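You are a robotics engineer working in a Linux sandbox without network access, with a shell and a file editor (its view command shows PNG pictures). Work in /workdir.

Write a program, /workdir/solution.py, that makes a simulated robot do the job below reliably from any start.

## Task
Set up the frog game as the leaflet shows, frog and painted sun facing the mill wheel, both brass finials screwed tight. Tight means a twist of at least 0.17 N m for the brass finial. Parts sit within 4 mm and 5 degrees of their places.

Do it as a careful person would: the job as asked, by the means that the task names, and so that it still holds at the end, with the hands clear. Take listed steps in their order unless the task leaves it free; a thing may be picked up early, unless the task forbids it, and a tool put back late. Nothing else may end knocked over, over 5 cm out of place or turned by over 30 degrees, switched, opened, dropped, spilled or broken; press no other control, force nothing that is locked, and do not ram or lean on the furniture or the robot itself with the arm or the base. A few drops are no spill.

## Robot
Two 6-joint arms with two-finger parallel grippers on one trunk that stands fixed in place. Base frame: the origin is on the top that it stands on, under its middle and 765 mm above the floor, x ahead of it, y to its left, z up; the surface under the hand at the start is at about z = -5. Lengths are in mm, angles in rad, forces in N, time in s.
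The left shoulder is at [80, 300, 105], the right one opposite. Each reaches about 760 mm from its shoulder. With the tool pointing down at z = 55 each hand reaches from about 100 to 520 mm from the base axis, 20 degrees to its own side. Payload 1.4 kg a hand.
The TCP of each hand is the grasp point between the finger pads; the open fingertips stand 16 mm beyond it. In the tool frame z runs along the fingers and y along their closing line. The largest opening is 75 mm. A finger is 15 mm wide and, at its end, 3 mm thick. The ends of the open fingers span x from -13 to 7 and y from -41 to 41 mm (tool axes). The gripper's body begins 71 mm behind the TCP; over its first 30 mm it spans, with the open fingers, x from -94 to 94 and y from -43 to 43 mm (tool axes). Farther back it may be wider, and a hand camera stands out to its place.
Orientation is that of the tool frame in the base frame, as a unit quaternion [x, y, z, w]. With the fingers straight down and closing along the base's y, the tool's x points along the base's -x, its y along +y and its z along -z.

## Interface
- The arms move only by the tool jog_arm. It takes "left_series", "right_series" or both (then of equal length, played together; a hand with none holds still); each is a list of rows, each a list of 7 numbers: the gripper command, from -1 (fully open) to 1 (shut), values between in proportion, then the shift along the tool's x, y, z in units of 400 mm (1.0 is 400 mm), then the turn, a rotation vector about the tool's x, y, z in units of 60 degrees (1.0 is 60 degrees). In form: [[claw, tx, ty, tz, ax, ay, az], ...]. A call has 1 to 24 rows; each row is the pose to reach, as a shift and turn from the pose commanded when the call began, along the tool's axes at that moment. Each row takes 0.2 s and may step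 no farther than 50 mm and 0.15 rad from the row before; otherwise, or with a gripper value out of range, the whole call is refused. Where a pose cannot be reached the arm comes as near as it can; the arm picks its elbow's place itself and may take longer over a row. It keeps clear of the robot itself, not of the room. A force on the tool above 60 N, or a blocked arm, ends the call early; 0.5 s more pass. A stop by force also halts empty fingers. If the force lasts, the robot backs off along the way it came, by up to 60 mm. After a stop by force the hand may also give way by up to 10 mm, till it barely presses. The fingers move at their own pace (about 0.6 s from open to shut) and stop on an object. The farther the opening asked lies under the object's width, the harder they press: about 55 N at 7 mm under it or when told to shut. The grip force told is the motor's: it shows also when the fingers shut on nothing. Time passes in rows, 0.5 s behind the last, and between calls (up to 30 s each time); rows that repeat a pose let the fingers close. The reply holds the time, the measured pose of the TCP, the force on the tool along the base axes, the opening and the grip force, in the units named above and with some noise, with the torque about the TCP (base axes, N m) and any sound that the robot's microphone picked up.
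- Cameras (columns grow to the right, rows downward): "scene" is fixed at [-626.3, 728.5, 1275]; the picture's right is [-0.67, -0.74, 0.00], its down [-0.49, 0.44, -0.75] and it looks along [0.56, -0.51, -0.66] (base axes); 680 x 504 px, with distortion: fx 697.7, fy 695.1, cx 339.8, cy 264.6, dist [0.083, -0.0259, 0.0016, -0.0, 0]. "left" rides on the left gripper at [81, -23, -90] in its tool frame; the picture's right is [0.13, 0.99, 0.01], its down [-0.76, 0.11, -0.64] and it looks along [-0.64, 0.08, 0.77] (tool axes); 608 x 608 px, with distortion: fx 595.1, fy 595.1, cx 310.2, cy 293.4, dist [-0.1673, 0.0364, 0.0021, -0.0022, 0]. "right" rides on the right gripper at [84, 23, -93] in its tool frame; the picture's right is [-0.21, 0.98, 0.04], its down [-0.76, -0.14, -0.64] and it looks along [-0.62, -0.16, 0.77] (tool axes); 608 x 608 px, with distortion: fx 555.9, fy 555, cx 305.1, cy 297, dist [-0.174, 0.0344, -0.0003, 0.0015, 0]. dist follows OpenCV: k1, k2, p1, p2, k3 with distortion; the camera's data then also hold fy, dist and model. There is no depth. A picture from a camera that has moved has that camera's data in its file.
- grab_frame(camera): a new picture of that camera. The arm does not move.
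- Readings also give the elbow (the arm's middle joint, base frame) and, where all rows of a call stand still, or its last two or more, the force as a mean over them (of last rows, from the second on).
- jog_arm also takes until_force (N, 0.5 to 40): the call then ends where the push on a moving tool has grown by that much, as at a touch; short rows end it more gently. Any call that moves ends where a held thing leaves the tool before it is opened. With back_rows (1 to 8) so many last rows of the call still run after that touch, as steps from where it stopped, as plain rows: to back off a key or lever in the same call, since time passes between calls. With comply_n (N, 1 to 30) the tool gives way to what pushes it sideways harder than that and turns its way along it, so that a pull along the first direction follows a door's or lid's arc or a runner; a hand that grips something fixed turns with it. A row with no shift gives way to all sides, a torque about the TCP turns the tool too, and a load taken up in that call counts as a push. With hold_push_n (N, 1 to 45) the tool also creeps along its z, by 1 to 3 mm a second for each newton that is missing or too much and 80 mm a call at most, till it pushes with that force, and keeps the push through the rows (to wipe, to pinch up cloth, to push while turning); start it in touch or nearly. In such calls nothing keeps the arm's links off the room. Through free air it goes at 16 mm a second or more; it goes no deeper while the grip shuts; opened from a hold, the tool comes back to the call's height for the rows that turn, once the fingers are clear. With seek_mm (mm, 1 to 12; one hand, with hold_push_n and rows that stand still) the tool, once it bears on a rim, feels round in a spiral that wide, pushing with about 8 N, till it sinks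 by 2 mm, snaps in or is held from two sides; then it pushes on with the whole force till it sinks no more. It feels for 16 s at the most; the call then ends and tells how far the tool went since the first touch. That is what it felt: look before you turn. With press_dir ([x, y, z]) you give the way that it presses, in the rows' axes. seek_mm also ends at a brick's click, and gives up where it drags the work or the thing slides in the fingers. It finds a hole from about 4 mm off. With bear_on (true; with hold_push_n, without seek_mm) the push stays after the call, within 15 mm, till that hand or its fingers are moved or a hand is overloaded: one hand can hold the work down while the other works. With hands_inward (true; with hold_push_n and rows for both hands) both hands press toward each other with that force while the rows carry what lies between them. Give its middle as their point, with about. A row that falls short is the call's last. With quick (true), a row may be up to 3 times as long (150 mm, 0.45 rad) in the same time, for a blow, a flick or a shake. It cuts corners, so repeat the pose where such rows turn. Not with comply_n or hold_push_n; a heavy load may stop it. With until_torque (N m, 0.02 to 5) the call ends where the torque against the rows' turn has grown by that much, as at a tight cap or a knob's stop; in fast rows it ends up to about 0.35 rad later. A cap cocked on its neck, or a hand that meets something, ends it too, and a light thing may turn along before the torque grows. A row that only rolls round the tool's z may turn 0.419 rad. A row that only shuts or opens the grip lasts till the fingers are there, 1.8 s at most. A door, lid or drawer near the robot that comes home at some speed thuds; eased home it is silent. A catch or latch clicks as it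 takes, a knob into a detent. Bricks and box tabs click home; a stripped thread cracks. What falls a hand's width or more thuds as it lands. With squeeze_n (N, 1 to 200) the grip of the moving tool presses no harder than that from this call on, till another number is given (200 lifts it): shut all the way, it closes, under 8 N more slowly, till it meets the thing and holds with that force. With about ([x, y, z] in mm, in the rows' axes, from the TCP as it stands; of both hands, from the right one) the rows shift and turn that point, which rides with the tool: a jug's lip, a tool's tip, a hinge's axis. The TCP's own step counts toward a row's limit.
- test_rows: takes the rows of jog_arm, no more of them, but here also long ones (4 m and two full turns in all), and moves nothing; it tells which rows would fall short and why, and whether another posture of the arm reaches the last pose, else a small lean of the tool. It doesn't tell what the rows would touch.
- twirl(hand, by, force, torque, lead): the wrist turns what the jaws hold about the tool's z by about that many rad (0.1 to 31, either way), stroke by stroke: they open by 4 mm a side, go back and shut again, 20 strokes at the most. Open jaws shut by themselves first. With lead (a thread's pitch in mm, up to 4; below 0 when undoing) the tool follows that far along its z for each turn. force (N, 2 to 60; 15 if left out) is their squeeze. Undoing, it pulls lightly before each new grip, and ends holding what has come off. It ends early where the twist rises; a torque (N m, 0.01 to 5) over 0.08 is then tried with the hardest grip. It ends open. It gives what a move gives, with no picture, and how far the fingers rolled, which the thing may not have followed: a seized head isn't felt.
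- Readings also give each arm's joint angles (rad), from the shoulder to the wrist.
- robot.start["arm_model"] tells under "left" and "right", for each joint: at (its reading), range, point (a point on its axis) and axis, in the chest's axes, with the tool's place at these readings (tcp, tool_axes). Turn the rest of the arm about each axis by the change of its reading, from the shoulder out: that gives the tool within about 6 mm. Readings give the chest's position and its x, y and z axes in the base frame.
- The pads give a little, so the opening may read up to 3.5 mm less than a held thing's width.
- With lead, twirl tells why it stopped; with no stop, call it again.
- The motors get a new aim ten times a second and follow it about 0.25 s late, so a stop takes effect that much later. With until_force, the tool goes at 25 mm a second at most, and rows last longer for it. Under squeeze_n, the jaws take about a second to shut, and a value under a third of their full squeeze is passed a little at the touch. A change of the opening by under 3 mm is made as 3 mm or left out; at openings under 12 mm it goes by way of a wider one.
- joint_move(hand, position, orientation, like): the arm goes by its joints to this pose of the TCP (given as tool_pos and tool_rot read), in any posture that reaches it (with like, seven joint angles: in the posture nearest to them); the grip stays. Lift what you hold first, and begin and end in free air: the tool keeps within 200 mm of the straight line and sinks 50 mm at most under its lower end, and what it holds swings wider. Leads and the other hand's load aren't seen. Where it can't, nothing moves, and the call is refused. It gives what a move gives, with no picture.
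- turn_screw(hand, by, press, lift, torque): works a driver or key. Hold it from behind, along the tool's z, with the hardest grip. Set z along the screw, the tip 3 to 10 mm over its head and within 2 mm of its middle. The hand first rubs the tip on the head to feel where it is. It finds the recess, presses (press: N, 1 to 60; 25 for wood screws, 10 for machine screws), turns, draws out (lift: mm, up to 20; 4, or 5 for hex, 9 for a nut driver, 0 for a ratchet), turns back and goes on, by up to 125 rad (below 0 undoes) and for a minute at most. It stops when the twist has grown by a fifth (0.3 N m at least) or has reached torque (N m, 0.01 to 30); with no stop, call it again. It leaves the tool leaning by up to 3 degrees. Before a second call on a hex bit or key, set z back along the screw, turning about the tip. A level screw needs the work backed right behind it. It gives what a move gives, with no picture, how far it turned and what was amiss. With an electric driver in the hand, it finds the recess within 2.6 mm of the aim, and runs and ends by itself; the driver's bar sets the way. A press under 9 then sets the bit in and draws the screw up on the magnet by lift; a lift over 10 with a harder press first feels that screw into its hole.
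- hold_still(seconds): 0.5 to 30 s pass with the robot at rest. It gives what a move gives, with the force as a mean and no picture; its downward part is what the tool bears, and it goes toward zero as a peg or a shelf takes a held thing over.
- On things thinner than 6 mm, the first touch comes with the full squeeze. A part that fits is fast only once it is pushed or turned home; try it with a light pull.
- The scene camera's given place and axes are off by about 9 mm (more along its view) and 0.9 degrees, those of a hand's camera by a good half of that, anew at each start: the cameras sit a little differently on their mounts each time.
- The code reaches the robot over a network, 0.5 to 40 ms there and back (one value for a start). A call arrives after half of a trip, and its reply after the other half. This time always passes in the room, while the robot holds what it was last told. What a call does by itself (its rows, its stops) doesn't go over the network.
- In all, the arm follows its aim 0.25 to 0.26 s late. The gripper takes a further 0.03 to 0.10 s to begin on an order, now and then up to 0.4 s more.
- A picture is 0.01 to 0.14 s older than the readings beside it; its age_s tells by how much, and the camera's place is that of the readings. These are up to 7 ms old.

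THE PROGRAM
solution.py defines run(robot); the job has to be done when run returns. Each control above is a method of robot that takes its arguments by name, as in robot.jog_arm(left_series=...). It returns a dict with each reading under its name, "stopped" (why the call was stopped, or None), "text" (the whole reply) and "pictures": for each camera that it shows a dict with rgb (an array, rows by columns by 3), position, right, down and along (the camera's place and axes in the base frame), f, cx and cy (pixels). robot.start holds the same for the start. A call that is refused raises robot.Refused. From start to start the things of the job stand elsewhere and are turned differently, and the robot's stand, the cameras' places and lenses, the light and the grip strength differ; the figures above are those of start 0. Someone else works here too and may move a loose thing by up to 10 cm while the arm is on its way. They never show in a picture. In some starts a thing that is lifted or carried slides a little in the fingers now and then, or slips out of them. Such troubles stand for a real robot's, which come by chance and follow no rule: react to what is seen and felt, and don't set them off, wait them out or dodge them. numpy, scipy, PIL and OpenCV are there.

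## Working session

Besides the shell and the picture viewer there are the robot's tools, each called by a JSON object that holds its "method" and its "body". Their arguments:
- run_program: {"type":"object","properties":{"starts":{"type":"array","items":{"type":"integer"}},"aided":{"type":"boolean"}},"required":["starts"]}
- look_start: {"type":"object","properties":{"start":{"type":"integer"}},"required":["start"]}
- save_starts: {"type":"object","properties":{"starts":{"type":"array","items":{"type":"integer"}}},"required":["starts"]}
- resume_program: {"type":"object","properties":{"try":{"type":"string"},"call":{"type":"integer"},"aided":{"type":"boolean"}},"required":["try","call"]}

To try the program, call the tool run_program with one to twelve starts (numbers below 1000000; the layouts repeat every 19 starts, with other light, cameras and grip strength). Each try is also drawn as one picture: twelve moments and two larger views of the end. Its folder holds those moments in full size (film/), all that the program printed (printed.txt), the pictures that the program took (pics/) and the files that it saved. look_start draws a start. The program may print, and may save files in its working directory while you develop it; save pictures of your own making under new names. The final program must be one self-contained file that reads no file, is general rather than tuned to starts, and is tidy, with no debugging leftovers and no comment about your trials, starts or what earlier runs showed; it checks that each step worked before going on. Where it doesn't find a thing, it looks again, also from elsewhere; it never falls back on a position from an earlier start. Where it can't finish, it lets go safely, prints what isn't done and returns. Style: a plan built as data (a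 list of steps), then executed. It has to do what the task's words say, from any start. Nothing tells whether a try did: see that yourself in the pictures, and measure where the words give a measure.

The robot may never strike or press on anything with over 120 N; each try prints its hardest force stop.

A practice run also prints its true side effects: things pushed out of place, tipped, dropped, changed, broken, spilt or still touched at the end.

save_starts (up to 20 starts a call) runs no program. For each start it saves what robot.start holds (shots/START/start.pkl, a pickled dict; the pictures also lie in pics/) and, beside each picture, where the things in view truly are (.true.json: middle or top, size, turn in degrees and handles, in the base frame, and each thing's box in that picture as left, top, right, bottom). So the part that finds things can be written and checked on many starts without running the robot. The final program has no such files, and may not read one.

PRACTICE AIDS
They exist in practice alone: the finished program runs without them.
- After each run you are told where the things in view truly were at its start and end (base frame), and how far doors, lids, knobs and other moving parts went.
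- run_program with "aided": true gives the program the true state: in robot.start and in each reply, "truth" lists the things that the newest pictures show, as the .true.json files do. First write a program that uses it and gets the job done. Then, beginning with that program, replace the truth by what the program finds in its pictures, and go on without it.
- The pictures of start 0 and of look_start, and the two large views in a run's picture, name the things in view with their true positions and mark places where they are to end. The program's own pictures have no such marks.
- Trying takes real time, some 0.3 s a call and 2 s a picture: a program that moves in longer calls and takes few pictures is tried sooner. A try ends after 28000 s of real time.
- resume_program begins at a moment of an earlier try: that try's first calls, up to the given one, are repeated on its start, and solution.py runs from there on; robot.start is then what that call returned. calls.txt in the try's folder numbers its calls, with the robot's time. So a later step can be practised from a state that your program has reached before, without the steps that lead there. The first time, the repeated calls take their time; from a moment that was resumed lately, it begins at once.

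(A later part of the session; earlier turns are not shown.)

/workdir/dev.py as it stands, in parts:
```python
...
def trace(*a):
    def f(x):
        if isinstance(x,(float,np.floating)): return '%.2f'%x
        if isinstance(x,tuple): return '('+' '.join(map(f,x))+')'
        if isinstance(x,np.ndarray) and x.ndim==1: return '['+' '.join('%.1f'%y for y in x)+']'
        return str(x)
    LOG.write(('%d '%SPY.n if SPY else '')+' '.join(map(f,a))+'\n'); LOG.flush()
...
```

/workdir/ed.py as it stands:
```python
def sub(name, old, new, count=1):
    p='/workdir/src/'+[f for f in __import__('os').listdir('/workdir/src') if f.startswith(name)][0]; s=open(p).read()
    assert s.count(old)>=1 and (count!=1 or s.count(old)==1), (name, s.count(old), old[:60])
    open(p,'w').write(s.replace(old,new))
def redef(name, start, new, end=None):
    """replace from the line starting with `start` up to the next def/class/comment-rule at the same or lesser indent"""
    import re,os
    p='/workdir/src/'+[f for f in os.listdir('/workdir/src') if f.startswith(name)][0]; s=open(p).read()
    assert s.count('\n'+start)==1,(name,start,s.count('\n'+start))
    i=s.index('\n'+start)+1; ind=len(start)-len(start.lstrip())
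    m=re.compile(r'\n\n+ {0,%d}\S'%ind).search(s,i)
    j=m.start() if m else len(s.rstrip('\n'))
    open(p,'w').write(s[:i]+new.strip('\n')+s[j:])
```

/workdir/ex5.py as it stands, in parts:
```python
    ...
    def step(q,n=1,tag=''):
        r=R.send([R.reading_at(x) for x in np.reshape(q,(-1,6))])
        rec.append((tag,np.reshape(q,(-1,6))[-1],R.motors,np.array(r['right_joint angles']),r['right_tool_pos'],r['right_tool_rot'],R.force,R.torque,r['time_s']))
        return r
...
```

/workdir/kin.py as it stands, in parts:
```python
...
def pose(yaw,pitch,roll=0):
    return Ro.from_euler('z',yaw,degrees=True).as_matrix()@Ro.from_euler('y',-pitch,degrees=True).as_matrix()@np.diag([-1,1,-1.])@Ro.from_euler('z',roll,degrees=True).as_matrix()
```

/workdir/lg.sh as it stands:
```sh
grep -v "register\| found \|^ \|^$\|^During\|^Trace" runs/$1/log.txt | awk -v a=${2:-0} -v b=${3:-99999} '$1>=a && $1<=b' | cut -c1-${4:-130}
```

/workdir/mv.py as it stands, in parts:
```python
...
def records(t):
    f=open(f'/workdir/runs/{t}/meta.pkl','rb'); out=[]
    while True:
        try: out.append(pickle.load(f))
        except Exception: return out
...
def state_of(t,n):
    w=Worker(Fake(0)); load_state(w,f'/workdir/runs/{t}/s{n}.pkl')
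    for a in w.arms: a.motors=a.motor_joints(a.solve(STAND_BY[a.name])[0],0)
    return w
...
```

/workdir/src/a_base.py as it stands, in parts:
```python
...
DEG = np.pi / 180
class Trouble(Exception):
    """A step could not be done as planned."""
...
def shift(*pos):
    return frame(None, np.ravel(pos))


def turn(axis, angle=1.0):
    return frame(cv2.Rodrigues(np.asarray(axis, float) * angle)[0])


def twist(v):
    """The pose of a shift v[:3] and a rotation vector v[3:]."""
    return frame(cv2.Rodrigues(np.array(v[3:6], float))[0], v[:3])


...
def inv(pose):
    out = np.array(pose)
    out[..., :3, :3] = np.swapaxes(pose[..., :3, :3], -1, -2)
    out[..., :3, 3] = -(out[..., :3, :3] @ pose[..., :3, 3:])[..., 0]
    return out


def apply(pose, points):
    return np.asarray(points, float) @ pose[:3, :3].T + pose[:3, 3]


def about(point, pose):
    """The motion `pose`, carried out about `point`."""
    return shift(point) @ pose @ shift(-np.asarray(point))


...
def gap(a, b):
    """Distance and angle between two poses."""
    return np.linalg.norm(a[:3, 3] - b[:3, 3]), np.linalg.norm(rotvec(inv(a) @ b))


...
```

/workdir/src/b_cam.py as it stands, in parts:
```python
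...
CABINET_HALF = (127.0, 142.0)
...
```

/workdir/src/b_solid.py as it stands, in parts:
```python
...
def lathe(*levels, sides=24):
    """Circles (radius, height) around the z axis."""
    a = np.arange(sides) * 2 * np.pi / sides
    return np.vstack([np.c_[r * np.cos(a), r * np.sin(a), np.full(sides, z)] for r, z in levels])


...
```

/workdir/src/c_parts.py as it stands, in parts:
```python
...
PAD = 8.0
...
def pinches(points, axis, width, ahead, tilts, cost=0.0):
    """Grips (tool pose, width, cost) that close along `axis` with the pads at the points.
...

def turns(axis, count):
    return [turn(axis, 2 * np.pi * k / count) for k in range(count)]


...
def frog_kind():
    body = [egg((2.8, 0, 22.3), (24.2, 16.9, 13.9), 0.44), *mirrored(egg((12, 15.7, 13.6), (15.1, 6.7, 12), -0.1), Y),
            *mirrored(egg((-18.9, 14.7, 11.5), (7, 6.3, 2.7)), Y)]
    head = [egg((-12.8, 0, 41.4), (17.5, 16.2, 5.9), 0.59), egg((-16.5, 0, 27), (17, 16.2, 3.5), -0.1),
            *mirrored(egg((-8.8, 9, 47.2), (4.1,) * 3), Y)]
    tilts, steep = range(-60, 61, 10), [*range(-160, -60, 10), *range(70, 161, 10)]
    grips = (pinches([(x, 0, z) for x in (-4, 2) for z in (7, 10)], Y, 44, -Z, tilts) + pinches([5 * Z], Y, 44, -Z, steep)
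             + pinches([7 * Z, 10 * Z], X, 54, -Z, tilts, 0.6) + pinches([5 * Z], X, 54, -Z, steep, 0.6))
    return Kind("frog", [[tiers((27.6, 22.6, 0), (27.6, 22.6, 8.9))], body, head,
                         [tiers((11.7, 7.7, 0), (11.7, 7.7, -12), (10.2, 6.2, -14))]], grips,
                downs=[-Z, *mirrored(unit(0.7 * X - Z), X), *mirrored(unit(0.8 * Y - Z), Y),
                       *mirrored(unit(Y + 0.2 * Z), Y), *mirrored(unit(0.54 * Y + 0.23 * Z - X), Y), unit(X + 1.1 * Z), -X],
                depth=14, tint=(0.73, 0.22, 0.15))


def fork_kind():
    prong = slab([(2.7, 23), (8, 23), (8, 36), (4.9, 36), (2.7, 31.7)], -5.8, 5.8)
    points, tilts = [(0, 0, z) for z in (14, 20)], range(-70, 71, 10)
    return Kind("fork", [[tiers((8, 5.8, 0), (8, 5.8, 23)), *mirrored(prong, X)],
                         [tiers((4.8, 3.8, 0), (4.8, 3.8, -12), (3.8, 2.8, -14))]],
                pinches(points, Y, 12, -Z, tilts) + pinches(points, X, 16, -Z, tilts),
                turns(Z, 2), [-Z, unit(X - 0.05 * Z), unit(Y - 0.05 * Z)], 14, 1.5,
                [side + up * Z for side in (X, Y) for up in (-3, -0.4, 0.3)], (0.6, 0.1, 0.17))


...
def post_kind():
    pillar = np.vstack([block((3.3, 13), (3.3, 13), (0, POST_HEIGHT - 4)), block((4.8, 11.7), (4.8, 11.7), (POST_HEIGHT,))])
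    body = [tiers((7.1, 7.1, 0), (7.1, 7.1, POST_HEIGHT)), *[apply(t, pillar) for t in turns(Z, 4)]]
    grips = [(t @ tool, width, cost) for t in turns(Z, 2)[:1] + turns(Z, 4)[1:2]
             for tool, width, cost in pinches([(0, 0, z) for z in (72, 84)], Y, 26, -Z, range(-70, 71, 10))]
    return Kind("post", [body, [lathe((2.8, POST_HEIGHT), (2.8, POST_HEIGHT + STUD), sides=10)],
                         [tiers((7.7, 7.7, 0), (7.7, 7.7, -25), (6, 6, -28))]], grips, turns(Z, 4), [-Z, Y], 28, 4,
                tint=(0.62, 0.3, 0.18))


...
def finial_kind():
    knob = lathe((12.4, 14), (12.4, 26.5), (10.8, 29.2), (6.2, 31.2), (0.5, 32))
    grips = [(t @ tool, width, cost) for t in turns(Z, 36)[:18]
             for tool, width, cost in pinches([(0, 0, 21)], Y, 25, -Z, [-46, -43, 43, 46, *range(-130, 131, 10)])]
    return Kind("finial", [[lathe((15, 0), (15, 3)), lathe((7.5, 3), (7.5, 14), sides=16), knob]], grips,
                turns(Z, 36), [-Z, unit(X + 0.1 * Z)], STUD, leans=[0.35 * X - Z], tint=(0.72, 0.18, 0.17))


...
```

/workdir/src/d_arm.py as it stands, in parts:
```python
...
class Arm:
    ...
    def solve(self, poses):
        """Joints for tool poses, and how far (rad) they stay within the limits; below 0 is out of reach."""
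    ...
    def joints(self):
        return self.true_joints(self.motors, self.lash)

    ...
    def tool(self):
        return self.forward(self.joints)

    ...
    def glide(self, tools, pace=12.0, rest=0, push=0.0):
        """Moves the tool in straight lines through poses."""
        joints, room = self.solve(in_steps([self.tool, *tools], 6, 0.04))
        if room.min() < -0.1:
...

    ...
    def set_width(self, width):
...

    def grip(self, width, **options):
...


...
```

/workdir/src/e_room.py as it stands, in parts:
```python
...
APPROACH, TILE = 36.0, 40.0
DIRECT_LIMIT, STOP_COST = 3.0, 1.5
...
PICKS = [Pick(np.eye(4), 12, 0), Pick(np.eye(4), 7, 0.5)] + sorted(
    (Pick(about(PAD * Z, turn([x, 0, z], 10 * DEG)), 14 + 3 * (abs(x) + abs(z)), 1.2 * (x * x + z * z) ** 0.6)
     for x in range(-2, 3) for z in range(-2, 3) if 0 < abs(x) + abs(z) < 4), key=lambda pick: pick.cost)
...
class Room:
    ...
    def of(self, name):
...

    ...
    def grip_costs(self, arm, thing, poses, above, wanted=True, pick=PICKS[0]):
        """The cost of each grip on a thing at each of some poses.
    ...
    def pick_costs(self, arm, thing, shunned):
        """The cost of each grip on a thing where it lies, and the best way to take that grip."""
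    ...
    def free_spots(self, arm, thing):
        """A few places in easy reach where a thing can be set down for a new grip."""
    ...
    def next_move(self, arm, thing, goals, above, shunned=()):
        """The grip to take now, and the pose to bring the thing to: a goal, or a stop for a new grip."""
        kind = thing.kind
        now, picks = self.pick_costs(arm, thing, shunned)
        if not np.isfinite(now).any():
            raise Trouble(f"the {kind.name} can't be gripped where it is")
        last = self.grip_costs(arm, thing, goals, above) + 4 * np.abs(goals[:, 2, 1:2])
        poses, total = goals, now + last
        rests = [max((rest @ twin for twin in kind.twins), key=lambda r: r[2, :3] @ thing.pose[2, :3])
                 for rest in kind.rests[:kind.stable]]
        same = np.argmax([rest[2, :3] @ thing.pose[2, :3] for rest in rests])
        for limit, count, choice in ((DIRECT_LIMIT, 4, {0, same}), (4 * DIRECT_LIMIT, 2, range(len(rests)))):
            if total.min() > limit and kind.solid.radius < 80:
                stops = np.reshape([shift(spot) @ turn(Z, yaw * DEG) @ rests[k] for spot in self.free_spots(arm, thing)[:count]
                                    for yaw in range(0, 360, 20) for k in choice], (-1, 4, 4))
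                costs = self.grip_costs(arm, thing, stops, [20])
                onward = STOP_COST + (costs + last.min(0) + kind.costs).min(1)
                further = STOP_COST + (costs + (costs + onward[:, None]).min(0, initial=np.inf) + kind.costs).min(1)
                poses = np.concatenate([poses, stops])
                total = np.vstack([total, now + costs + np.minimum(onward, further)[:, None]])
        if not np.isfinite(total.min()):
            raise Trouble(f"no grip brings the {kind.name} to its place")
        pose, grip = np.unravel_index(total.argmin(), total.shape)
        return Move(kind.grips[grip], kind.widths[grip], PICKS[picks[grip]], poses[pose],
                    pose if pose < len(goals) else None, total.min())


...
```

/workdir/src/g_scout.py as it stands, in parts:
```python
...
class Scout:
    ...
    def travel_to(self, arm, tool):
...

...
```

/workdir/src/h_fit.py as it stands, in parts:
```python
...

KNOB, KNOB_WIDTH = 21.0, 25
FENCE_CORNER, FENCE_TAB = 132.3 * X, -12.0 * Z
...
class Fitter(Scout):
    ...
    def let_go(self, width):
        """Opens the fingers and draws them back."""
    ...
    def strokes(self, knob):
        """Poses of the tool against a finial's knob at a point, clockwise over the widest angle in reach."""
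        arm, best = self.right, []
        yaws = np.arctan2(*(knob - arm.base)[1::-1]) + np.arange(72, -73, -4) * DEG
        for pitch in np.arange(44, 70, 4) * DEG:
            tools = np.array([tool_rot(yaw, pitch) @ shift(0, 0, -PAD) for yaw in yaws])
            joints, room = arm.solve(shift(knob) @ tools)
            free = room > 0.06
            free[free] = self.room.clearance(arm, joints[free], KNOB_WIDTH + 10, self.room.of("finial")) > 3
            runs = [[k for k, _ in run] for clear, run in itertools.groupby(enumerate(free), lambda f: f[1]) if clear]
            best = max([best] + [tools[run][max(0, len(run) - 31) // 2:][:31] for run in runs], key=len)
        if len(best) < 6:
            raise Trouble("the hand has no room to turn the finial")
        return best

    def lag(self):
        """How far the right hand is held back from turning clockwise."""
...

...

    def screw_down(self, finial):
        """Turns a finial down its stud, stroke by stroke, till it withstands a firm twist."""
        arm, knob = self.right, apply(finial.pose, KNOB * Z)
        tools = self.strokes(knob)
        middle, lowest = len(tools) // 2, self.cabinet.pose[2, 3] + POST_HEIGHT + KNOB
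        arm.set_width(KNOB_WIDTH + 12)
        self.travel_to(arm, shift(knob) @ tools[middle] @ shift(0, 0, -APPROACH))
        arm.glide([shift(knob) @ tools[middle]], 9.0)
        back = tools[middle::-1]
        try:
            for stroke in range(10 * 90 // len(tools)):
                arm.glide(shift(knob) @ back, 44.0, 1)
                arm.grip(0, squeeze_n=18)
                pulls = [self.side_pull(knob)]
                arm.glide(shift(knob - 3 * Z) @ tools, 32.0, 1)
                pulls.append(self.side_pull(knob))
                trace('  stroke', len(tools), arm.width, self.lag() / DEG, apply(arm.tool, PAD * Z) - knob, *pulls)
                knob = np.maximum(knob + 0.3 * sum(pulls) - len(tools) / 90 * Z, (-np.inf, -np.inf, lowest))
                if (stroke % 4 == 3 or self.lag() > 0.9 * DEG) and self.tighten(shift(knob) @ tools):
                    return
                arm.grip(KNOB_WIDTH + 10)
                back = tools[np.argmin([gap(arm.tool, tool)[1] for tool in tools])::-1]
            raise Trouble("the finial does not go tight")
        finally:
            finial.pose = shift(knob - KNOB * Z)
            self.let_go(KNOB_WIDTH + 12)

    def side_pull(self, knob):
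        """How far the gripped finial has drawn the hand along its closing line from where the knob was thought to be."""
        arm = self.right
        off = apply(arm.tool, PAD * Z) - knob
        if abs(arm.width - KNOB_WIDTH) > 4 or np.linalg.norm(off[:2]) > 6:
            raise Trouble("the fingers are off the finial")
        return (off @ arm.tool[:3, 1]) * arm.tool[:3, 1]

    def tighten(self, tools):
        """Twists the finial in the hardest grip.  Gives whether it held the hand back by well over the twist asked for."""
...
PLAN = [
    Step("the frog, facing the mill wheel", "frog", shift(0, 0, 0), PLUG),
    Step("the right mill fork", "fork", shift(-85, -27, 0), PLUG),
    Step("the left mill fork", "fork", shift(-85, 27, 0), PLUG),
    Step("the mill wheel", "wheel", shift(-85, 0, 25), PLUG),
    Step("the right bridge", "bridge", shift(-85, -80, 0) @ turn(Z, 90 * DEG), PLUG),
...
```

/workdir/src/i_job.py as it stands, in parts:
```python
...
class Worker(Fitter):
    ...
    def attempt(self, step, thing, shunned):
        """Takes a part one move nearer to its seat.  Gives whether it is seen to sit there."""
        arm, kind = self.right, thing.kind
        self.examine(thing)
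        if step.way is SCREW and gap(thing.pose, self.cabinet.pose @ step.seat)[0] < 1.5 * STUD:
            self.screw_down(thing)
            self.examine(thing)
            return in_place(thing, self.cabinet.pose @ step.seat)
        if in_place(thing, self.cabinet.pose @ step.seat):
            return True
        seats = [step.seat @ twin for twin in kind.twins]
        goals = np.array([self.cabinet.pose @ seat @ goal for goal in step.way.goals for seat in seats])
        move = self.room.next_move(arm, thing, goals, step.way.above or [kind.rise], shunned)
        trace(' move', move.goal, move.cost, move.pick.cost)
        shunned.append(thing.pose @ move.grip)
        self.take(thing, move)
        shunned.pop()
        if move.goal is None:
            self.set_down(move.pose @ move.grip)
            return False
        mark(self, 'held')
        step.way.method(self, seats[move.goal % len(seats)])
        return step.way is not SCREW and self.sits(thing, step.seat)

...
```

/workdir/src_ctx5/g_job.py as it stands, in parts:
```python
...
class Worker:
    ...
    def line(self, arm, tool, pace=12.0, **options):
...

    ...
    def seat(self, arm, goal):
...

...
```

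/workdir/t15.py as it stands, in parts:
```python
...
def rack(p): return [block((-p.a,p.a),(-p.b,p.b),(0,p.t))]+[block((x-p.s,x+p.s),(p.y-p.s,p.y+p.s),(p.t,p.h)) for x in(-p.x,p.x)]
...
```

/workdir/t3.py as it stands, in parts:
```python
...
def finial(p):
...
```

```bash
cd /workdir && python3 - <<'E'
from ed import *
sub('h_',"""            free = room > 0.06
""","""            free = (room > 0.06) & (joints[:, 2] > min(0.85, joints[:, 2].max() - 0.28))
""")
sub('h_','''clockwise over the widest angle in reach."""''','''clockwise over the widest angle in easy reach."""''')
redef('h_','    def screw_down','''
    def screw_down(self, finial, seat):
        """Turns a finial down its stud, stroke by stroke, till it withstands a firm twist."""
        arm, lowest = self.right, apply(self.cabinet.pose @ seat, KNOB * Z)
        finial.pose = shift(*lowest[:2], finial.pose[2, 3])
        stroke = self.strokes(apply(finial.pose, KNOB * Z))
        tools, asides, place = finial.pose @ shift(KNOB * Z) @ stroke, np.zeros(2), len(stroke) // 2
        arm.set_width(KNOB_WIDTH + 14)
        self.travel_to(arm, tools[place] @ shift(0, 0, -APPROACH))
        arm.glide([tools[place]], 9.0)
        try:
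            for count in range(10 * 90 // len(stroke)):
                arm.glide(tools[place::-1], 44.0, 1)
                arm.grip(0, squeeze_n=18)
                asides[0] += 0.6 * self.side_pull(tools[0])
                arm.glide(shift(-3 * Z) @ tools, 32.0, 1)
                asides[1] += 0.6 * self.side_pull(tools[-1])
                trace('  stroke', len(tools), arm.width, self.lag() / DEG, apply(arm.tool, PAD * Z) - lowest, asides)
                if (count % 4 == 3 or self.lag() > 0.9 * DEG) and self.tighten(tools):
                    return
                arm.grip(KNOB_WIDTH + 10)
                finial.pose[2, 3] = max(finial.pose[2, 3] - THREAD_PITCH * len(stroke) / 90, lowest[2] - KNOB)
                tools = finial.pose @ shift(KNOB * Z) @ stroke @ [shift(y * Y) for y in np.linspace(*asides, len(stroke))]
                place = np.argmin([gap(arm.tool, tool)[1] for tool in tools])
            raise Trouble("the finial does not go tight")
        finally:
            self.let_go(KNOB_WIDTH + 12)
''')
redef('h_','    def side_pull','''
    def side_pull(self, aim):
        """How far the gripped finial has drawn the hand from its aim, along the closing line."""
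        arm = self.right
        off = apply(arm.tool, PAD * Z) - apply(aim, PAD * Z)
        if abs(arm.width - KNOB_WIDTH) > 4 or np.linalg.norm(off[:2]) > 10:
            trace('  off', arm.width, off)
            raise Trouble("the fingers are off the finial")
        return off @ arm.tool[:3, 1]
''')
sub('h_',"KNOB, KNOB_WIDTH = 21.0, 25","KNOB, KNOB_WIDTH, THREAD_PITCH = 21.0, 25, 1.25")
sub('i_',"self.screw_down(thing)","self.screw_down(thing, step.seat)")
E
for s in 28 35 38; do grep "stroke\|## step 1[12]\|tighten" runs/043_start$s/log.txt | awk '/stroke/{n++; l=$3} /step/{print n,l,t; n=0} /tighten/{t=$0} END{print n,l,t}'; done
```

```text
  
20 29 1078   tighten 7 2.71 [0.3 0.0 0.7]
21 27 1268   tighten 7 2.38 [0.5 0.1 0.8]
  
20 31 1149   tighten 5 2.22 [0.1 0.1 0.5]
26 23 1379   tighten 7 2.23 [-0.0 0.1 0.5]
  
18 31 1111   tighten 5 2.25 [0.2 0.1 0.5]
20 28 1291   tighten 9 2.80 [0.2 0.1 0.8]
```

```bash
cd /workdir && python3 - <<'E'
from ed import *
sub('h_',"21.0, 25, 1.25","21.0, 25, 1.4")
E
ls runs/043_start33/*.pkl; sh lg.sh 043_start33 100 400 | head -30; cat t39.py; grep examine runs/043_start33/log.txt | head -1
```

```text
runs/043_start33/meta.pkl
runs/043_start33/s150.pkl
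runs/043_start33/s229.pkl
150 survey 20 719 [157.0 14.0 1.0 2.0]
150 ## step 0 frog
157  examine frog 0.60 1341.97 (1.33 0.02) 3.04
157 TROUBLE no grip brings the frog to its place
165  examine frog 0.62 1356.28 (0.44 0.00) 3.32
165 TROUBLE no grip brings the frog to its place
172  examine frog 0.63 1328.24 (0.76 0.00) 2.13
172 TROUBLE no grip brings the frog to its place
180  examine frog 0.61 1339.89 (0.63 0.01) 3.43
180 TROUBLE no grip brings the frog to its place
188  examine frog 0.64 1318.29 (0.43 0.01) 2.07
188 TROUBLE no grip brings the frog to its place
196  examine frog 0.62 1329.85 (0.78 0.00) 3.17
196 TROUBLE no grip brings the frog to its place
204  examine frog 0.61 1350.29 (1.13 0.00) 3.27
204 TROUBLE no grip brings the frog to its place
212  examine frog 0.65 1319.09 (0.83 0.00) 1.77
212 TROUBLE no grip brings the frog to its place
221  examine frog 0.61 1332.56 (0.92 0.00) 3.78
221 TROUBLE no grip brings the frog to its place
229  examine frog 0.61 1350.09 (1.04 0.00) 3.24
229 TROUBLE no grip brings the frog to its place
229 FAILED 0 no grip brings the frog to its place
229 ## end
from mv import *
import os
t='035_start14'; n=sorted(int(f[1:-4]) for f in os.listdir('runs/'+t) if f.startswith('s') and f.endswith('.pkl') and f[1].isdigit())[0]
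w=state_of(t,n); R=w.right; f=w.room.of('frog')[0]; K=f.kind
save_state(w,'sv/d14.pkl')
def go(f,st):
    K=f.kind; goals=np.array([w.cabinet.pose@st.seat@tw for tw in K.twins])
    for _ in range(5):
        t0=time.time()
        try: m=w.room.next_move(R,f,goals,[K.rise])
        except Trouble as e: print('   ',e,round(time.time()-t0)); return
        print('   ',f.pose[2,:3],m.goal,round(m.cost,1),round(m.pick.cost,1),m.width,round(time.time()-t0),'s')
        if m.goal is not None: return
        f.pose=m.pose
go(f,PLAN[0])
for k in ():
    print(k); f.pose=shift(130,-600,w.room.table)@turn(Z,k)@K.rests[k]; go(f,PLAN[0])
f.pose=shift(900,900,0)
p=w.room.of('post')[0]; print('post'); p.pose=shift(130,-600,w.room.table)@turn(Z,1)@p.kind.rests[1]; go(p,PLAN[6])
p.pose=shift(w.room.free_spots(R,p)[0])@turn(Z,1)@p.kind.rests[1]; go(p,PLAN[6])
157  examine frog 0.60 1341.97 (1.33 0.02) 3.04
```

```bash
cd /workdir && cat > t53.py <<'E'
from mv import *
w=state_of('043_start33',229); R=w.right; f=w.room.of('frog')[0]; K=f.kind; room=w.room
print(f.pose, room.table)
now,picks=room.pick_costs(R,f,[]); ok=np.flatnonzero(np.isfinite(now))
for k in ok: print(k,K.widths[k],K.grips[k][:3,2],'%.1f'%now[k],PICKS[picks[k]].cost)
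print(room.free_spots(R,f))
print([r[2,:3]@f.pose[2,:3] for r in K.rests])
goals=np.array([w.cabinet.pose]); last=room.grip_costs(R,f,goals,[K.rise])[0]; print('last',[(k,K.widths[k]) for k in np.flatnonzero(np.isfinite(last))])
for j,r in enumerate(K.rests):
    stops=np.array([shift(s)@turn(Z,y*DEG)@r for s in room.free_spots(R,f)[:2] for y in range(0,360,20)])
    c=room.grip_costs(R,f,stops,[20]); print(j,r[2,:3],np.isfinite(c).sum(),np.isfinite(c+now).sum(),np.isfinite(c+last).sum())
E
python3 t53.py; python3 mv.py 043_start33 400 229
```

```text
[[   0.74    0.61   -0.28   -9.95]
 [   0.44   -0.76   -0.48 -441.53]
 [  -0.51    0.23   -0.83   36.11]
 [   0.      0.      0.      1.  ]] 0.2898941873028704
105 44 [0.34 0.   0.94] 3.2 1.2
107 44 [0.5  0.   0.87] 2.1 0
109 44 [0.64 0.   0.77] 1.9 0
111 44 [0.77 0.   0.64] 1.8 0
113 44 [0.87 0.   0.5 ] 1.9 0
115 44 [0.94 0.   0.34] 6.0 3.1518333652845203
155 54 [ 0.   -0.34  0.94] 5.9 3.1518333652845203
157 54 [ 0.   -0.5   0.87] 5.5 2.7568760519928834
159 54 [ 0.   -0.64  0.77] 4.1 1.2
161 54 [ 0.   -0.77  0.64] 3.7 1.2
163 54 [ 0.   -0.87  0.5 ] 5.9 3.1518333652845203
[array([ -47.46, -569.96,    0.29]), array([123.66, -12.54,   0.29]), array([  26.88, -503.09,    0.29]), array([ 104.3 , -110.65,    0.29]), array([ -21.17, -126.67,    0.29]), array([143.01,  85.57,   0.29]), array([ -59.61, -424.87,    0.29]), array([ 324.01, -133.61,    8.28]), array([ -59.88, -322.89,    0.29]), array([ 325.08, -541.53,    7.9 ]), array([ -40.52, -224.78,    0.29]), array([ 186.93, -208.5 ,    0.29]), array([ 25.28, 108.79,   0.29]), array([ 187.2 , -310.48,    0.29]), array([ 552.  , -321.29,    0.29])]
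[np.float64(-0.8283738990258689), np.float64(-0.32606550362779), np.float64(-0.9647371281469617), np.float64(-0.781326086951446), np.float64(-0.4787374773478803), np.float64(-0.07205664805609091), np.float64(0.38439258756943023), np.float64(-0.3784661738259579), np.float64(-0.16317493033326616), np.float64(0.9568755872518367), np.float64(-0.6887187144506867)]
last [(np.int64(5), np.int64(44)), (np.int64(7), np.int64(44)), (np.int64(9), np.int64(44)), (np.int64(11), np.int64(44)), (np.int64(13), np.int64(44)), (np.int64(31), np.int64(44)), (np.int64(33), np.int64(44)), (np.int64(35), np.int64(44)), (np.int64(37), np.int64(44)), (np.int64(39), np.int64(44)), (np.int64(57), np.int64(44)), (np.int64(59), np.int64(44)), (np.int64(61), np.int64(44)), (np.int64(63), np.int64(44)), (np.int64(65), np.int64(44)), (np.int64(83), np.int64(44)), (np.int64(85), np.int64(44)), (np.int64(87), np.int64(44)), (np.int64(89), np.int64(44)), (np.int64(91), np.int64(44))]
0 [0. 0. 1.] 806 0 230
1 [-0.63  0.    0.78] 711 0 214
2 [0.63 0.   0.78] 722 0 77
3 [ 0.   -0.65  0.76] 84 0 0
4 [0.   0.65 0.76] 89 0 0
5 [ 0.02 -0.98 -0.2 ] 201 0 0
6 [ 0.02  0.98 -0.2 ] 198 39 0
7 [ 0.86 -0.46 -0.2 ] 198 0 0
8 [ 0.86  0.46 -0.2 ] 243 2 0
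9 [-0.67  0.   -0.74] 224 77 0
10 [0.97 0.   0.23] 437 0 0
```

```bash
cd /workdir && cat > t53.py <<'E'
from mv import *
w=state_of('043_start33',229); R=w.right; f=w.room.of('frog')[0]; K=f.kind; room=w.room
def name(k):
    z=K.grips[k][:3,2]; return '%s%d'%('Y' if K.widths[k]==44 else 'X',round(np.arctan2(z[0]+z[1],-z[2])/DEG))
for sp in room.free_spots(R,f)[:4]:
  print(sp)
  for j,r in enumerate(K.rests):
    stops=np.array([shift(sp)@turn(Z,y*DEG)@r for y in range(0,360,20)])
    c=room.grip_costs(R,f,stops,[20]).min(0); d={}
    for k in np.flatnonzero(np.isfinite(c)): d[name(k)]=min(d.get(name(k),99),round(c[k],1))
    if j in(0,1,2,6,9,10): print(j,' '.join('%s:%s'%x for x in d.items()))
E
python3 t53.py
```

```text
[ -47.46 -569.96    0.29]
0 Y50:0.4 Y40:0.1 Y30:0.1 Y20:0.1 Y10:0.1 Y0:0.2 Y-10:0.1 Y-20:0.1 Y-30:0.1 Y-40:0.1 Y-50:0.4 X-40:0.6 X40:0.6
1 Y60:0.1 Y50:0.1 Y40:0.2 Y30:0.1 Y20:0.1 Y10:0.1 Y0:0.1 Y-10:0.2 Y80:0.2 Y70:0.1
2 Y10:0.3 Y0:0.1 Y-10:0.1 Y-20:0.1 Y-30:0.1 Y-40:0.2 Y-50:0.1 Y-60:0.1 Y-70:0.1 Y-80:0.2
6 X-60:0.1 X-150:0.3 X-140:0.1 X-130:0.1 X-120:0.1 X-110:0.1 X-100:0.2 X-90:0.1 X-80:0.1 X-70:0.1
9 Y160:0.1 Y150:0.1 Y140:0.2 Y130:0.1 Y120:0.1 Y110:0.1 Y100:0.1 Y90:0.2 X-160:0.8 X-150:0.8 X-140:0.9 X-130:1.2 X-120:1.7 X140:0.6 X150:0.6 X160:0.6
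10 Y-30:0.2 Y-40:0.1 Y-50:0.1 Y-60:0.1 Y-70:0.2 Y-80:0.2 Y-90:0.1 Y-100:0.1 Y-110:0.1 Y-120:0.2 Y-130:3.7
[123.66 -12.54   0.29]
0 Y50:0.7 Y40:0.3 Y10:0.3 Y0:0.6 Y-10:0.3 Y-40:0.2 Y-50:0.6 Y20:0.9 Y-20:1.7 Y-30:5.4
1 Y60:1.9 Y50:0.3 Y40:0.5 Y30:0.4 Y20:0.3 Y10:2.6 Y0:0.5 Y-10:0.9 Y80:0.2 Y70:6.3
2 Y10:1.5 Y0:0.8 Y-10:2.3 Y-20:0.3 Y-30:0.4 Y-40:0.4 Y-50:0.4 Y-60:2.4 Y-70:0.8 Y-80:0.2
6 X-60:1.2 X-150:0.4 X-140:0.2 X-110:0.3 X-100:2.1 X-90:1.3 X-80:0.4
9 Y160:3.2 Y150:0.8 Y140:0.4 Y130:0.6 Y120:0.3 Y110:4.8 Y100:6.2 Y90:0.3 X-150:0.8 X-140:1.7 X-130:1.6
10 Y-30:0.3 Y-60:0.3 Y-40:6.5 Y-50:3.7 Y-70:1.0 Y-80:0.4 Y-90:1.1 Y-100:4.2 Y-110:0.3 Y-120:0.2 Y-130:3.7
[  26.88 -503.09    0.29]
0 Y50:0.5 Y40:0.2 Y30:0.2 Y20:0.2 Y10:0.2 Y0:0.2 Y-10:0.2 Y-20:0.2 Y-30:0.2 Y-40:0.2 Y-50:0.5 X-40:0.5 X40:0.5
1 Y60:0.2 Y50:0.2 Y40:0.2 Y30:0.1 Y20:0.2 Y10:0.2 Y0:0.2 Y-10:0.3 Y80:0.3 Y70:0.2
2 Y10:0.3 Y0:0.2 Y-10:0.2 Y-20:0.2 Y-30:0.1 Y-40:0.2 Y-50:0.2 Y-60:0.2 Y-70:0.2 Y-80:0.3
6 X-60:0.2 X-150:0.5 X-140:0.2 X-130:0.2 X-120:0.2 X-110:0.2 X-100:0.2 X-90:0.2 X-80:0.2 X-70:0.2
9 Y160:0.2 Y150:0.2 Y140:0.2 Y130:0.1 Y120:0.2 Y110:0.2 Y100:0.2 Y90:0.3 X-160:0.9 X-150:0.8 X-140:1.1 X-130:1.5 X140:0.8 X150:0.7 X160:0.7
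10 Y-30:0.3 Y-40:0.2 Y-50:0.2 Y-60:0.2 Y-70:0.2 Y-80:0.2 Y-90:0.2 Y-100:0.2 Y-110:0.2 Y-120:0.3 Y-130:3.7
[ 104.3  -110.65    0.29]
0 Y50:0.6 Y40:0.2 Y30:0.2 Y20:0.2 Y10:0.3 Y0:0.2 Y-10:0.3 Y-20:0.2 Y-30:0.2 Y-40:0.2 Y-50:0.6 X-40:2.0 X40:3.8
1 Y60:0.2 Y50:0.3 Y40:0.2 Y30:0.2 Y20:0.3 Y10:0.2 Y0:0.2 Y-10:0.4 Y80:0.3 Y70:0.2
2 Y10:0.4 Y0:0.2 Y-10:0.2 Y-20:0.3 Y-30:0.2 Y-40:0.2 Y-50:0.3 Y-60:0.2 Y-70:0.2 Y-80:0.3
6 X-60:0.2 X-150:0.3 X-140:0.2 X-130:0.2 X-120:0.2 X-110:0.3 X-100:0.2 X-90:0.2 X-80:0.3 X-70:0.2
9 Y160:0.2 Y150:0.3 Y140:0.2 Y130:0.2 Y120:0.3 Y110:0.2 Y100:0.2 Y90:0.3 X-160:2.4 X160:1.1
10 Y-30:0.2 Y-40:0.2 Y-50:0.2 Y-60:0.3 Y-70:0.2 Y-80:0.2 Y-90:0.2 Y-100:0.2 Y-110:0.2 Y-120:0.3 Y-130:3.7
```

View /workdir/v/a.png

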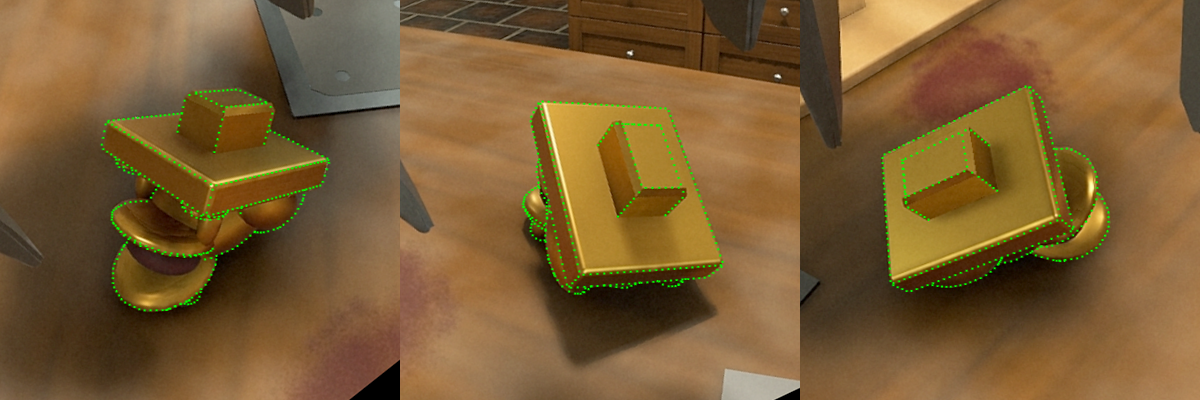

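```bash
cd /workdir && python3 - <<'E'
from ed import *
sub('c_',"""             + pinches([7 * Z, 10 * Z], X, 54, -Z, tilts, 0.6) + pinches([5 * Z], X, 54, -Z, steep, 0.6))""",
"""             + pinches([(-14, 0, 5)], Y, 44, X, range(-30, 31, 5), 1.0)
             + pinches([7 * Z, 10 * Z], X, 55, -Z, tilts, 0.6) + pinches([5 * Z], X, 55, -Z, steep, 0.6))""")
sub('e_',"""                further = STOP_COST + (costs + (costs + onward[:, None]).min(0, initial=np.inf) + kind.costs).min(1)
""","""                for _ in range(2):
                    by_grip = (costs + onward[:, None]).min(0, initial=np.inf)
                    onward = np.minimum(onward, STOP_COST + (costs + by_grip + kind.costs).min(1))
""")
sub('e_',"np.minimum(onward, further)[:, None]","onward[:, None]")
E
cat > t39.py <<'E'
from mv import *
w=state_of('043_start33',229); R=w.right; f=w.room.of('frog')[0]; K=f.kind
def go(f,st):
    K=f.kind; goals=np.array([w.cabinet.pose@st.seat@tw for tw in K.twins])
    for _ in range(5):
        t0=time.time()
        try: m=w.room.next_move(R,f,goals,[K.rise])
        except Trouble as e: print('   ',e,round(time.time()-t0)); return
        print('   ',f.pose[2,:3],m.goal,round(m.cost,1),round(m.pick.cost,1),m.width,apply(m.grip,PAD*Z),m.grip[:3,2],round(time.time()-t0),'s')
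        if m.goal is not None: return
        f.pose=m.pose
if __name__=='__main__':
  go(f,PLAN[0])
  for k in (6,8,4):
    print(k); f.pose=shift(-20,-560,w.room.table)@turn(Z,k)@K.rests[k]; go(f,PLAN[0])
E
python3 t39.py; ls runs/043_start32/*.pkl; sh lg.sh 043_start32 280 520 | head -40
```

```text
    [-0.51  0.23 -0.83] None 8.4 0 44 [0. 0. 5.] [0.77 0.   0.64] 2 s
    [-0.67  0.   -0.74] None 4.9 0 44 [-14.   0.   5.] [1. 0. 0.] 1 s
    [-0.63  0.    0.78] 0 0.9 0 44 [ 2.  0. 10.] [ 0.64  0.   -0.77] 0 s
6
    [ 0.02  0.98 -0.2 ] None 11.1 0 55 [0. 0. 5.] [ 0.   -0.98  0.17] 1 s
    [ 0.02  0.98 -0.2 ] None 7.5 0 55 [0. 0. 5.] [ 0.   -0.98 -0.17] 1 s
    [ 0.86  0.46 -0.2 ] None 5.7 1.2 44 [-4.  0.  7.] [-0.64  0.   -0.77] 1 s
    [0. 0. 1.] 0 0.6 0 44 [ 2.  0. 10.] [ 0.17  0.   -0.98] 0 s
8
    [ 0.86  0.46 -0.2 ] None 7.5 0 44 [0. 0. 5.] [-0.98  0.   -0.17] 1 s
    [ 0.86  0.46 -0.2 ] None 4.6 0 44 [2. 0. 7.] [-0.64  0.   -0.77] 1 s
    [0. 0. 1.] 0 0.6 0 44 [ 2.  0. 10.] [ 0.17  0.   -0.98] 0 s
4
    [0.   0.65 0.76] 0 3.3 1.8 44 [ 2.  0. 10.] [ 0.64  0.   -0.77] 1 s
runs/043_start32/meta.pkl
runs/043_start32/s157.pkl
runs/043_start32/s174.pkl
runs/043_start32/s200.pkl
runs/043_start32/s217.pkl
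runs/043_start32/s418.pkl
292 survey 20 691 [154.0 26.0 12.0 1.0]
343 survey 20 761 [90.0 156.0 96.0 26.0]
343 TROUBLE a fork is not to be found
364 survey 8 1333 [47.0 0.0 0.0 0.0]
370  examine fork 0.65 457.55 (0.62 0.04) 1.57
370 TROUBLE the fork can't be gripped where it is
377  examine fork 0.65 447.65 (0.39 0.01) 1.95
377 TROUBLE the fork can't be gripped where it is
384  examine fork 0.65 445.67 (0.19 0.01) 1.56
384 TROUBLE the fork can't be gripped where it is
391  examine fork 0.63 447.26 (0.23 0.01) 1.94
391 TROUBLE the fork can't be gripped where it is
398  examine fork 0.63 462.04 (0.33 0.09) 1.56
398 TROUBLE the fork can't be gripped where it is
405  examine fork 0.64 465.71 (0.43 0.01) 1.46
405 TROUBLE the fork can't be gripped where it is
411  examine fork 0.67 464.64 (0.50 0.10) 2.16
411 TROUBLE the fork can't be gripped where it is
418  examine fork 0.64 455.64 (0.25 0.01) 1.80
418 TROUBLE the fork can't be gripped where it is
418 FAILED 1 the fork can't be gripped where it is
418 ## end
```

```bash
cd /workdir && python3 mv.py 043_start32 480 v412-418 && cat > t53.py <<'E'
from mv import *
w=state_of('043_start32',418); R=w.right; room=w.room; C=w.cabinet.pose
for t in room.things: print(t.kind.name,apply(inv(C),t.middle),(inv(C)@t.pose)[:3,2])
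print(apply(inv(C),R.base),CABINET_HALF)
E
python3 t53.py
```

```text
cabinet [  0.   0. -31.] [0. 0. 1.]
board [ -86.06 -286.62  -45.71] [-0.  0.  1.]
rack [-108.44  297.43  -43.8 ] [-0. -0.  1.]
post [-163.74  198.48   15.55] [-0. -0.  1.]
post [-24.99 218.39  15.73] [-0. -0.  1.]
fence [-103.75  267.68    2.49] [ 0. -0.  1.]
fence [-111.83  328.12   -1.69] [-0. -0.  1.]
panel [-121.09  385.62   16.43] [-0. -0.  1.]
leaflet [ 201.65 -206.     72.97] [0.5  0.   0.87]
wheel [  51.89 -376.82  -36.99] [-0.03 -0.1   0.99]
frog [-3.03  0.   19.23] [0. 0. 1.]
bridge [ -34.67 -383.5   -46.08] [ 0.68 -0.74  0.02]
bridge [-282.94 -396.44  -37.94] [0. 0. 1.]
finial [  -2.3  -228.11  -39.41] [ 0.   -0.01  1.  ]
finial [ -69.51 -313.52  -39.51] [-0.05  0.03  1.  ]
fork [ -74.51 -257.27  -30.73] [-0.02  0.01  1.  ]
fork [ -43.29 -151.25  -53.31] [ 0.98 -0.18  0.01]
[-379.95  -19.59   51.35] (127.0, 142.0)
```

View /workdir/v/a.png

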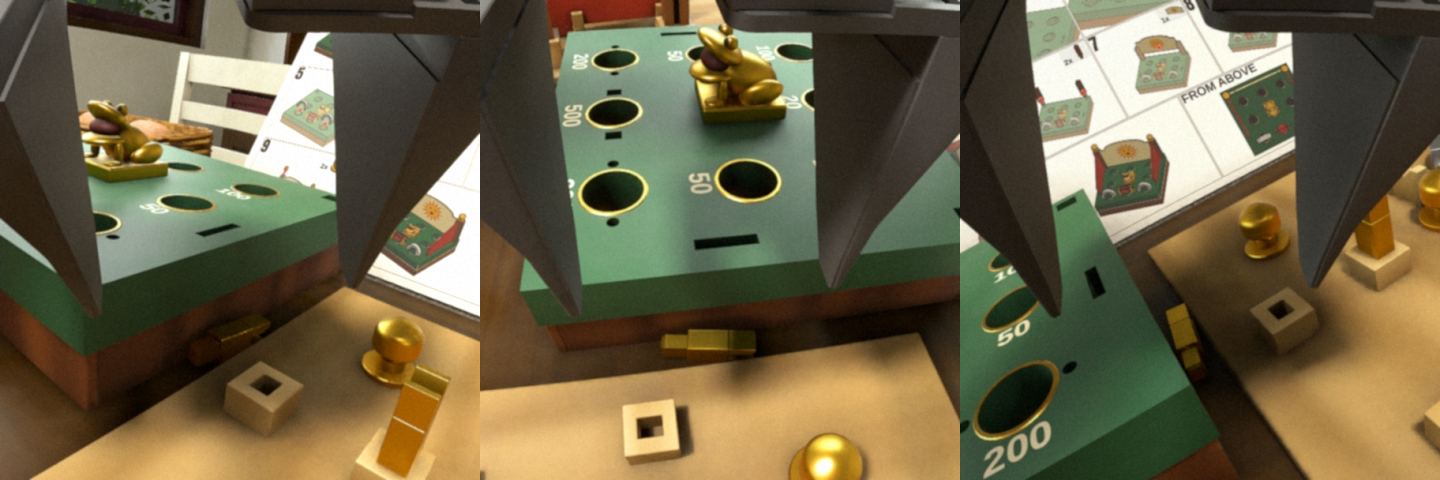

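```bash
cd /workdir && python3 - <<'E'
from ed import *
sub('c_',"""                pinches(points, Y, 12, -Z, tilts) + pinches(points, X, 16, -Z, tilts),
""","""                pinches(points, Y, 12, -Z, tilts) + pinches(points, X, 16, -Z, tilts) + end_to_end(-14, 36),
""")
sub('c_',"""def turns(axis, count):""",'''def end_to_end(low, high):
    """Grips by both ends, for a part that lies where there is no room beside it."""
    return [(spin @ tool, width, cost) for spin in turns(Z, 24)
            for tool, width, cost in pinches([(-2, 0, (low + high) / 2)], Z, high - low, X, [0], 1.5)]


def turns(axis, count):''')
sub('c_',"""lathe((7.5, 3), (7.5, 14), sides=16), knob]], grips,""","""lathe((7.5, 3), (7.5, 14), sides=16), knob]], grips + end_to_end(0, 32),""")
sub('c_',"""for z in (72, 84)], Y, 26, -Z, range(-70, 71, 10))]""","""for z in (72, 84)], Y, 26, -Z, range(-70, 71, 10))
             + pinches([(0, 0, z) for z in (15, 50, 85)], Y, 26, -Z, [s * a for s in (-1, 1) for a in (60, 90, 120)], 1.5)]""")
E
cat > t53.py <<'E'
from t39 import *
import t39
w=t39.w=state_of('043_start32',418); R=t39.R=w.right
go(w.room.of('fork')[-1],PLAN[1])
for t in ('043_start30','043_start38'):
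    r=[r for r in records(t) if r[0]=='fit' and r[3]=='panel'][0]
    n=max(k for k in (int(f.split('/s')[-1][:-4]) for f in glob.glob(f'runs/{t}/s*.pkl')) if k<r[1]); w=state_of(t,n); R=w.right
    p=w.room.of('panel')[0]; p.pose=r[4]; rack=w.room.of('rack')[0]; print(t,n,r[1],p.pose[2,:3]/DEG,apply(inv(rack.pose)@p.pose,[[-70,0,0],[70,0,0]]))
    st=PLAN[8]; m=w.room.next_move(R,p,np.array([w.cabinet.pose@st.seat@g for g in st.way.goals]),st.way.above)
    s=np.sign(p.pose[2,0]); print(m.grip[:3,2],m.goal,m.cost)
    for a in (0,6,12):
      for up in (3,38):
        T=shift(0,0,up)@p.pose@about((70*s,0,10),turn(Y,s*a*DEG))@m.grip; print(a,up,*R.solve(T))
E
python3 t53.py; sh lg.sh 043_start30 600 900 | grep -A22 "step 8"
```

```text
    [-1.   -0.03  0.01] None 8.4 1.2 50 [-2.  0. 11.] [1. 0. 0.] 1 s
    [-1.  0.  0.] 0 2.8 0 12 [ 0.  0. 20.] [ 0.87  0.   -0.5 ] 0 s
043_start30 566 575 [-1.77  0.32 57.27] [[-60.58  87.51   8.12]
 [ 78.66  73.45   4.03]]
[ 0.64  0.   -0.77] 4 3.3131857456392986
0 3 [ 1.31  0.77  1.02  1.15  0.62 -1.9 ] 0.12811907412419865
0 38 [ 1.31  0.79  0.85  1.3   0.62 -1.91] 0.12649667896769845
6 3 [ 1.36  0.74  1.11  1.09  0.73 -1.87] 0.1582401871772534
6 38 [ 1.35  0.75  0.95  1.23  0.73 -1.88] 0.15642744636282213
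12 3 [ 1.4   0.72  1.17  1.03  0.84 -1.84] 0.18917534349450316
12 38 [ 1.4   0.72  1.04  1.17  0.84 -1.84] 0.18711085898211
043_start38 693 704 [ 1.8   0.36 57.27] [[-57.92  75.9    3.17]
 [ 81.33  89.68   7.78]]
[ 0.71  0.   -0.71] 4 3.106129070538771
0 3 [1.31 0.71 0.96 1.04 0.69 0.95] 0.5021965184147179
0 38 [1.31 0.76 0.72 1.22 0.69 0.95] 0.27697095346192435
6 3 [1.26 0.84 0.65 1.25 0.58 0.94] 0.20903118349376004
6 38 [1.26 0.99 0.24 1.52 0.58 0.94] -0.26114049531947825
12 3 [1.21 1.04 0.24 1.51 0.48 0.92] -0.29229784067996034
12 38 [1.21 0.98 0.24 1.57 0.48 0.92] -0.4437309474615998
```

```bash
cd /workdir && grep "LOST" runs/*/log.txt | cut -c6-110 | awk '{k=$1; sub(/:.*/,"",k); if(c[k]++<3) print}'; sh lg.sh 043_start26 570 600 200 | head -30
```

```text
033_start0/log.txt:616 LOST the fork is not where it was
033_start10/log.txt:224 LOST the fork is not where it was
033_start10/log.txt:246 LOST the fork is not where it was
033_start10/log.txt:383 LOST the fork is not where it was
033_start3/log.txt:332 LOST the fork is not where it was
038_start10/log.txt:1017 LOST the fence is not where it was
038_start10/log.txt:1114 LOST the fence is not where it was
039_start19/log.txt:735 LOST the panel is not where it was
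039_start19/log.txt:852 LOST the panel is not where it was
039_start19/log.txt:1031 LOST the panel is not where it was
039_start21/log.txt:762 LOST the fence is not where it was
043_start25/log.txt:679 LOST the panel is not where it was
043_start26/log.txt:304 LOST the frog is not where it was
043_start26/log.txt:668 LOST the wheel is not where it was
043_start26/log.txt:847 LOST the bridge is not where it was
043_start27/log.txt:876 LOST the fence is not where it was
043_start30/log.txt:583 LOST the panel has slipped out of the fingers
043_start30/log.txt:617 LOST the panel has slipped out of the fingers
043_start30/log.txt:709 LOST the fence is not where it was
043_start32/log.txt:218 LOST the fork has slipped out of the fingers
043_start35/log.txt:460 LOST the bridge is not where it was
043_start38/log.txt:917 LOST the finial has slipped out of the fingers
572 CABINET (3.05 0.00)
579    locate 3 [0.1, 0.1, 0.1] 0.26 527 [-2.0 -3.3 -3.0] [-0.0 -2.7 0.1] 0.03
579    locate 8 [0.1, 0.1, 0.1] 0.46 566 [3.7 -0.1 -9.3] [-0.3 -6.1 0.1] 0.11
579    locate 15 [0.1, 0.1, 0.1] 0.79 485 [6.3 -1.1 -14.8] [0.5 -23.6 -0.9] 0.06
582 ! None ['right hand out of reach, approached as far as the arm can: row 4 (row 4: the arm would meet the other arm; short by 2.0 mm and 0.052 rad)']
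583 ! None ['right hand out of reach, approached as far as the arm can: row 1 (row 1: the arm would meet the other arm; short by 6.0 mm and 0.105 rad)']
584 ! None ['right hand out of reach, approached as far as the arm can: row 1 (row 1: the arm would meet the other arm; short by 4.0 mm and 0.087 rad)']
585 ! None ['right hand out of reach, approached as far as the arm can: row 1 (row 1: the arm would meet the other arm; short by 8.0 mm and 0.122 rad)']
587    locate 1 [0.1, 0.1] 0.66 394 [-0.2 1.3 0.2] [0.1 0.2 -0.1] 0.10
587   hover [1.1 2.4 -1.8] [5.5 0.5 2.1]
588 ! None ['right hand out of reach, approached as far as the arm can: row 1 (row 1: the arm would meet the other arm; short by 10.0 mm and 0.105 rad)']
589 ! None ['right hand out of reach, approached as far as the arm can: row 1 (row 1: the arm would meet the other arm; short by 13.0 mm and 0.105 rad)']
590 ! None ['right hand out of reach, approached as far as the arm can: row 1 (row 1: the arm would meet the other arm; short by 15.0 mm and 0.105 rad)']
592    locate 1 [0.1, 0.1] 0.66 394 [-0.3 -0.1 -0.3] [0.0 0.0 -0.1] 0.07
592   hover [1.1 2.4 -1.9] [5.4 0.4 2.2]
593 ! None ['right hand out of reach, approached as far as the arm can: row 1 (row 1: the arm would meet the other arm; short by 15.0 mm and 0.105 rad)']
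594 ! None ['right hand out of reach, approached as far as the arm can: row 1 (row 1: the arm would meet the other arm; short by 16.0 mm and 0.105 rad)']
595 ! None ['right hand out of reach, approached as far as the arm can: row 1 (row 1: the arm would meet the other arm; short by 15.0 mm and 0.105 rad)']
597    locate 1 [0.1, 0.1] 0.67 396 [-0.3 -0.2 -0.2] [0.0 -0.0 -0.0] 0.03
597   hover [1.1 2.4 -1.9] [5.4 0.4 2.2]
598 ! None ['right hand out of reach, approached as far as the arm can: row 1 (row 1: the arm would meet the other arm; short by 16.0 mm and 0.105 rad)']
599 ! None ['right hand out of reach, approached as far as the arm can: row 1 (row 1: the arm would meet the other arm; short by 16.0 mm and 0.105 rad)']
600 ! None ['right hand out of reach, approached as far as the arm can: row 1 (row 1: the arm would meet the other arm; short by 16.0 mm and 0.105 rad)']
```

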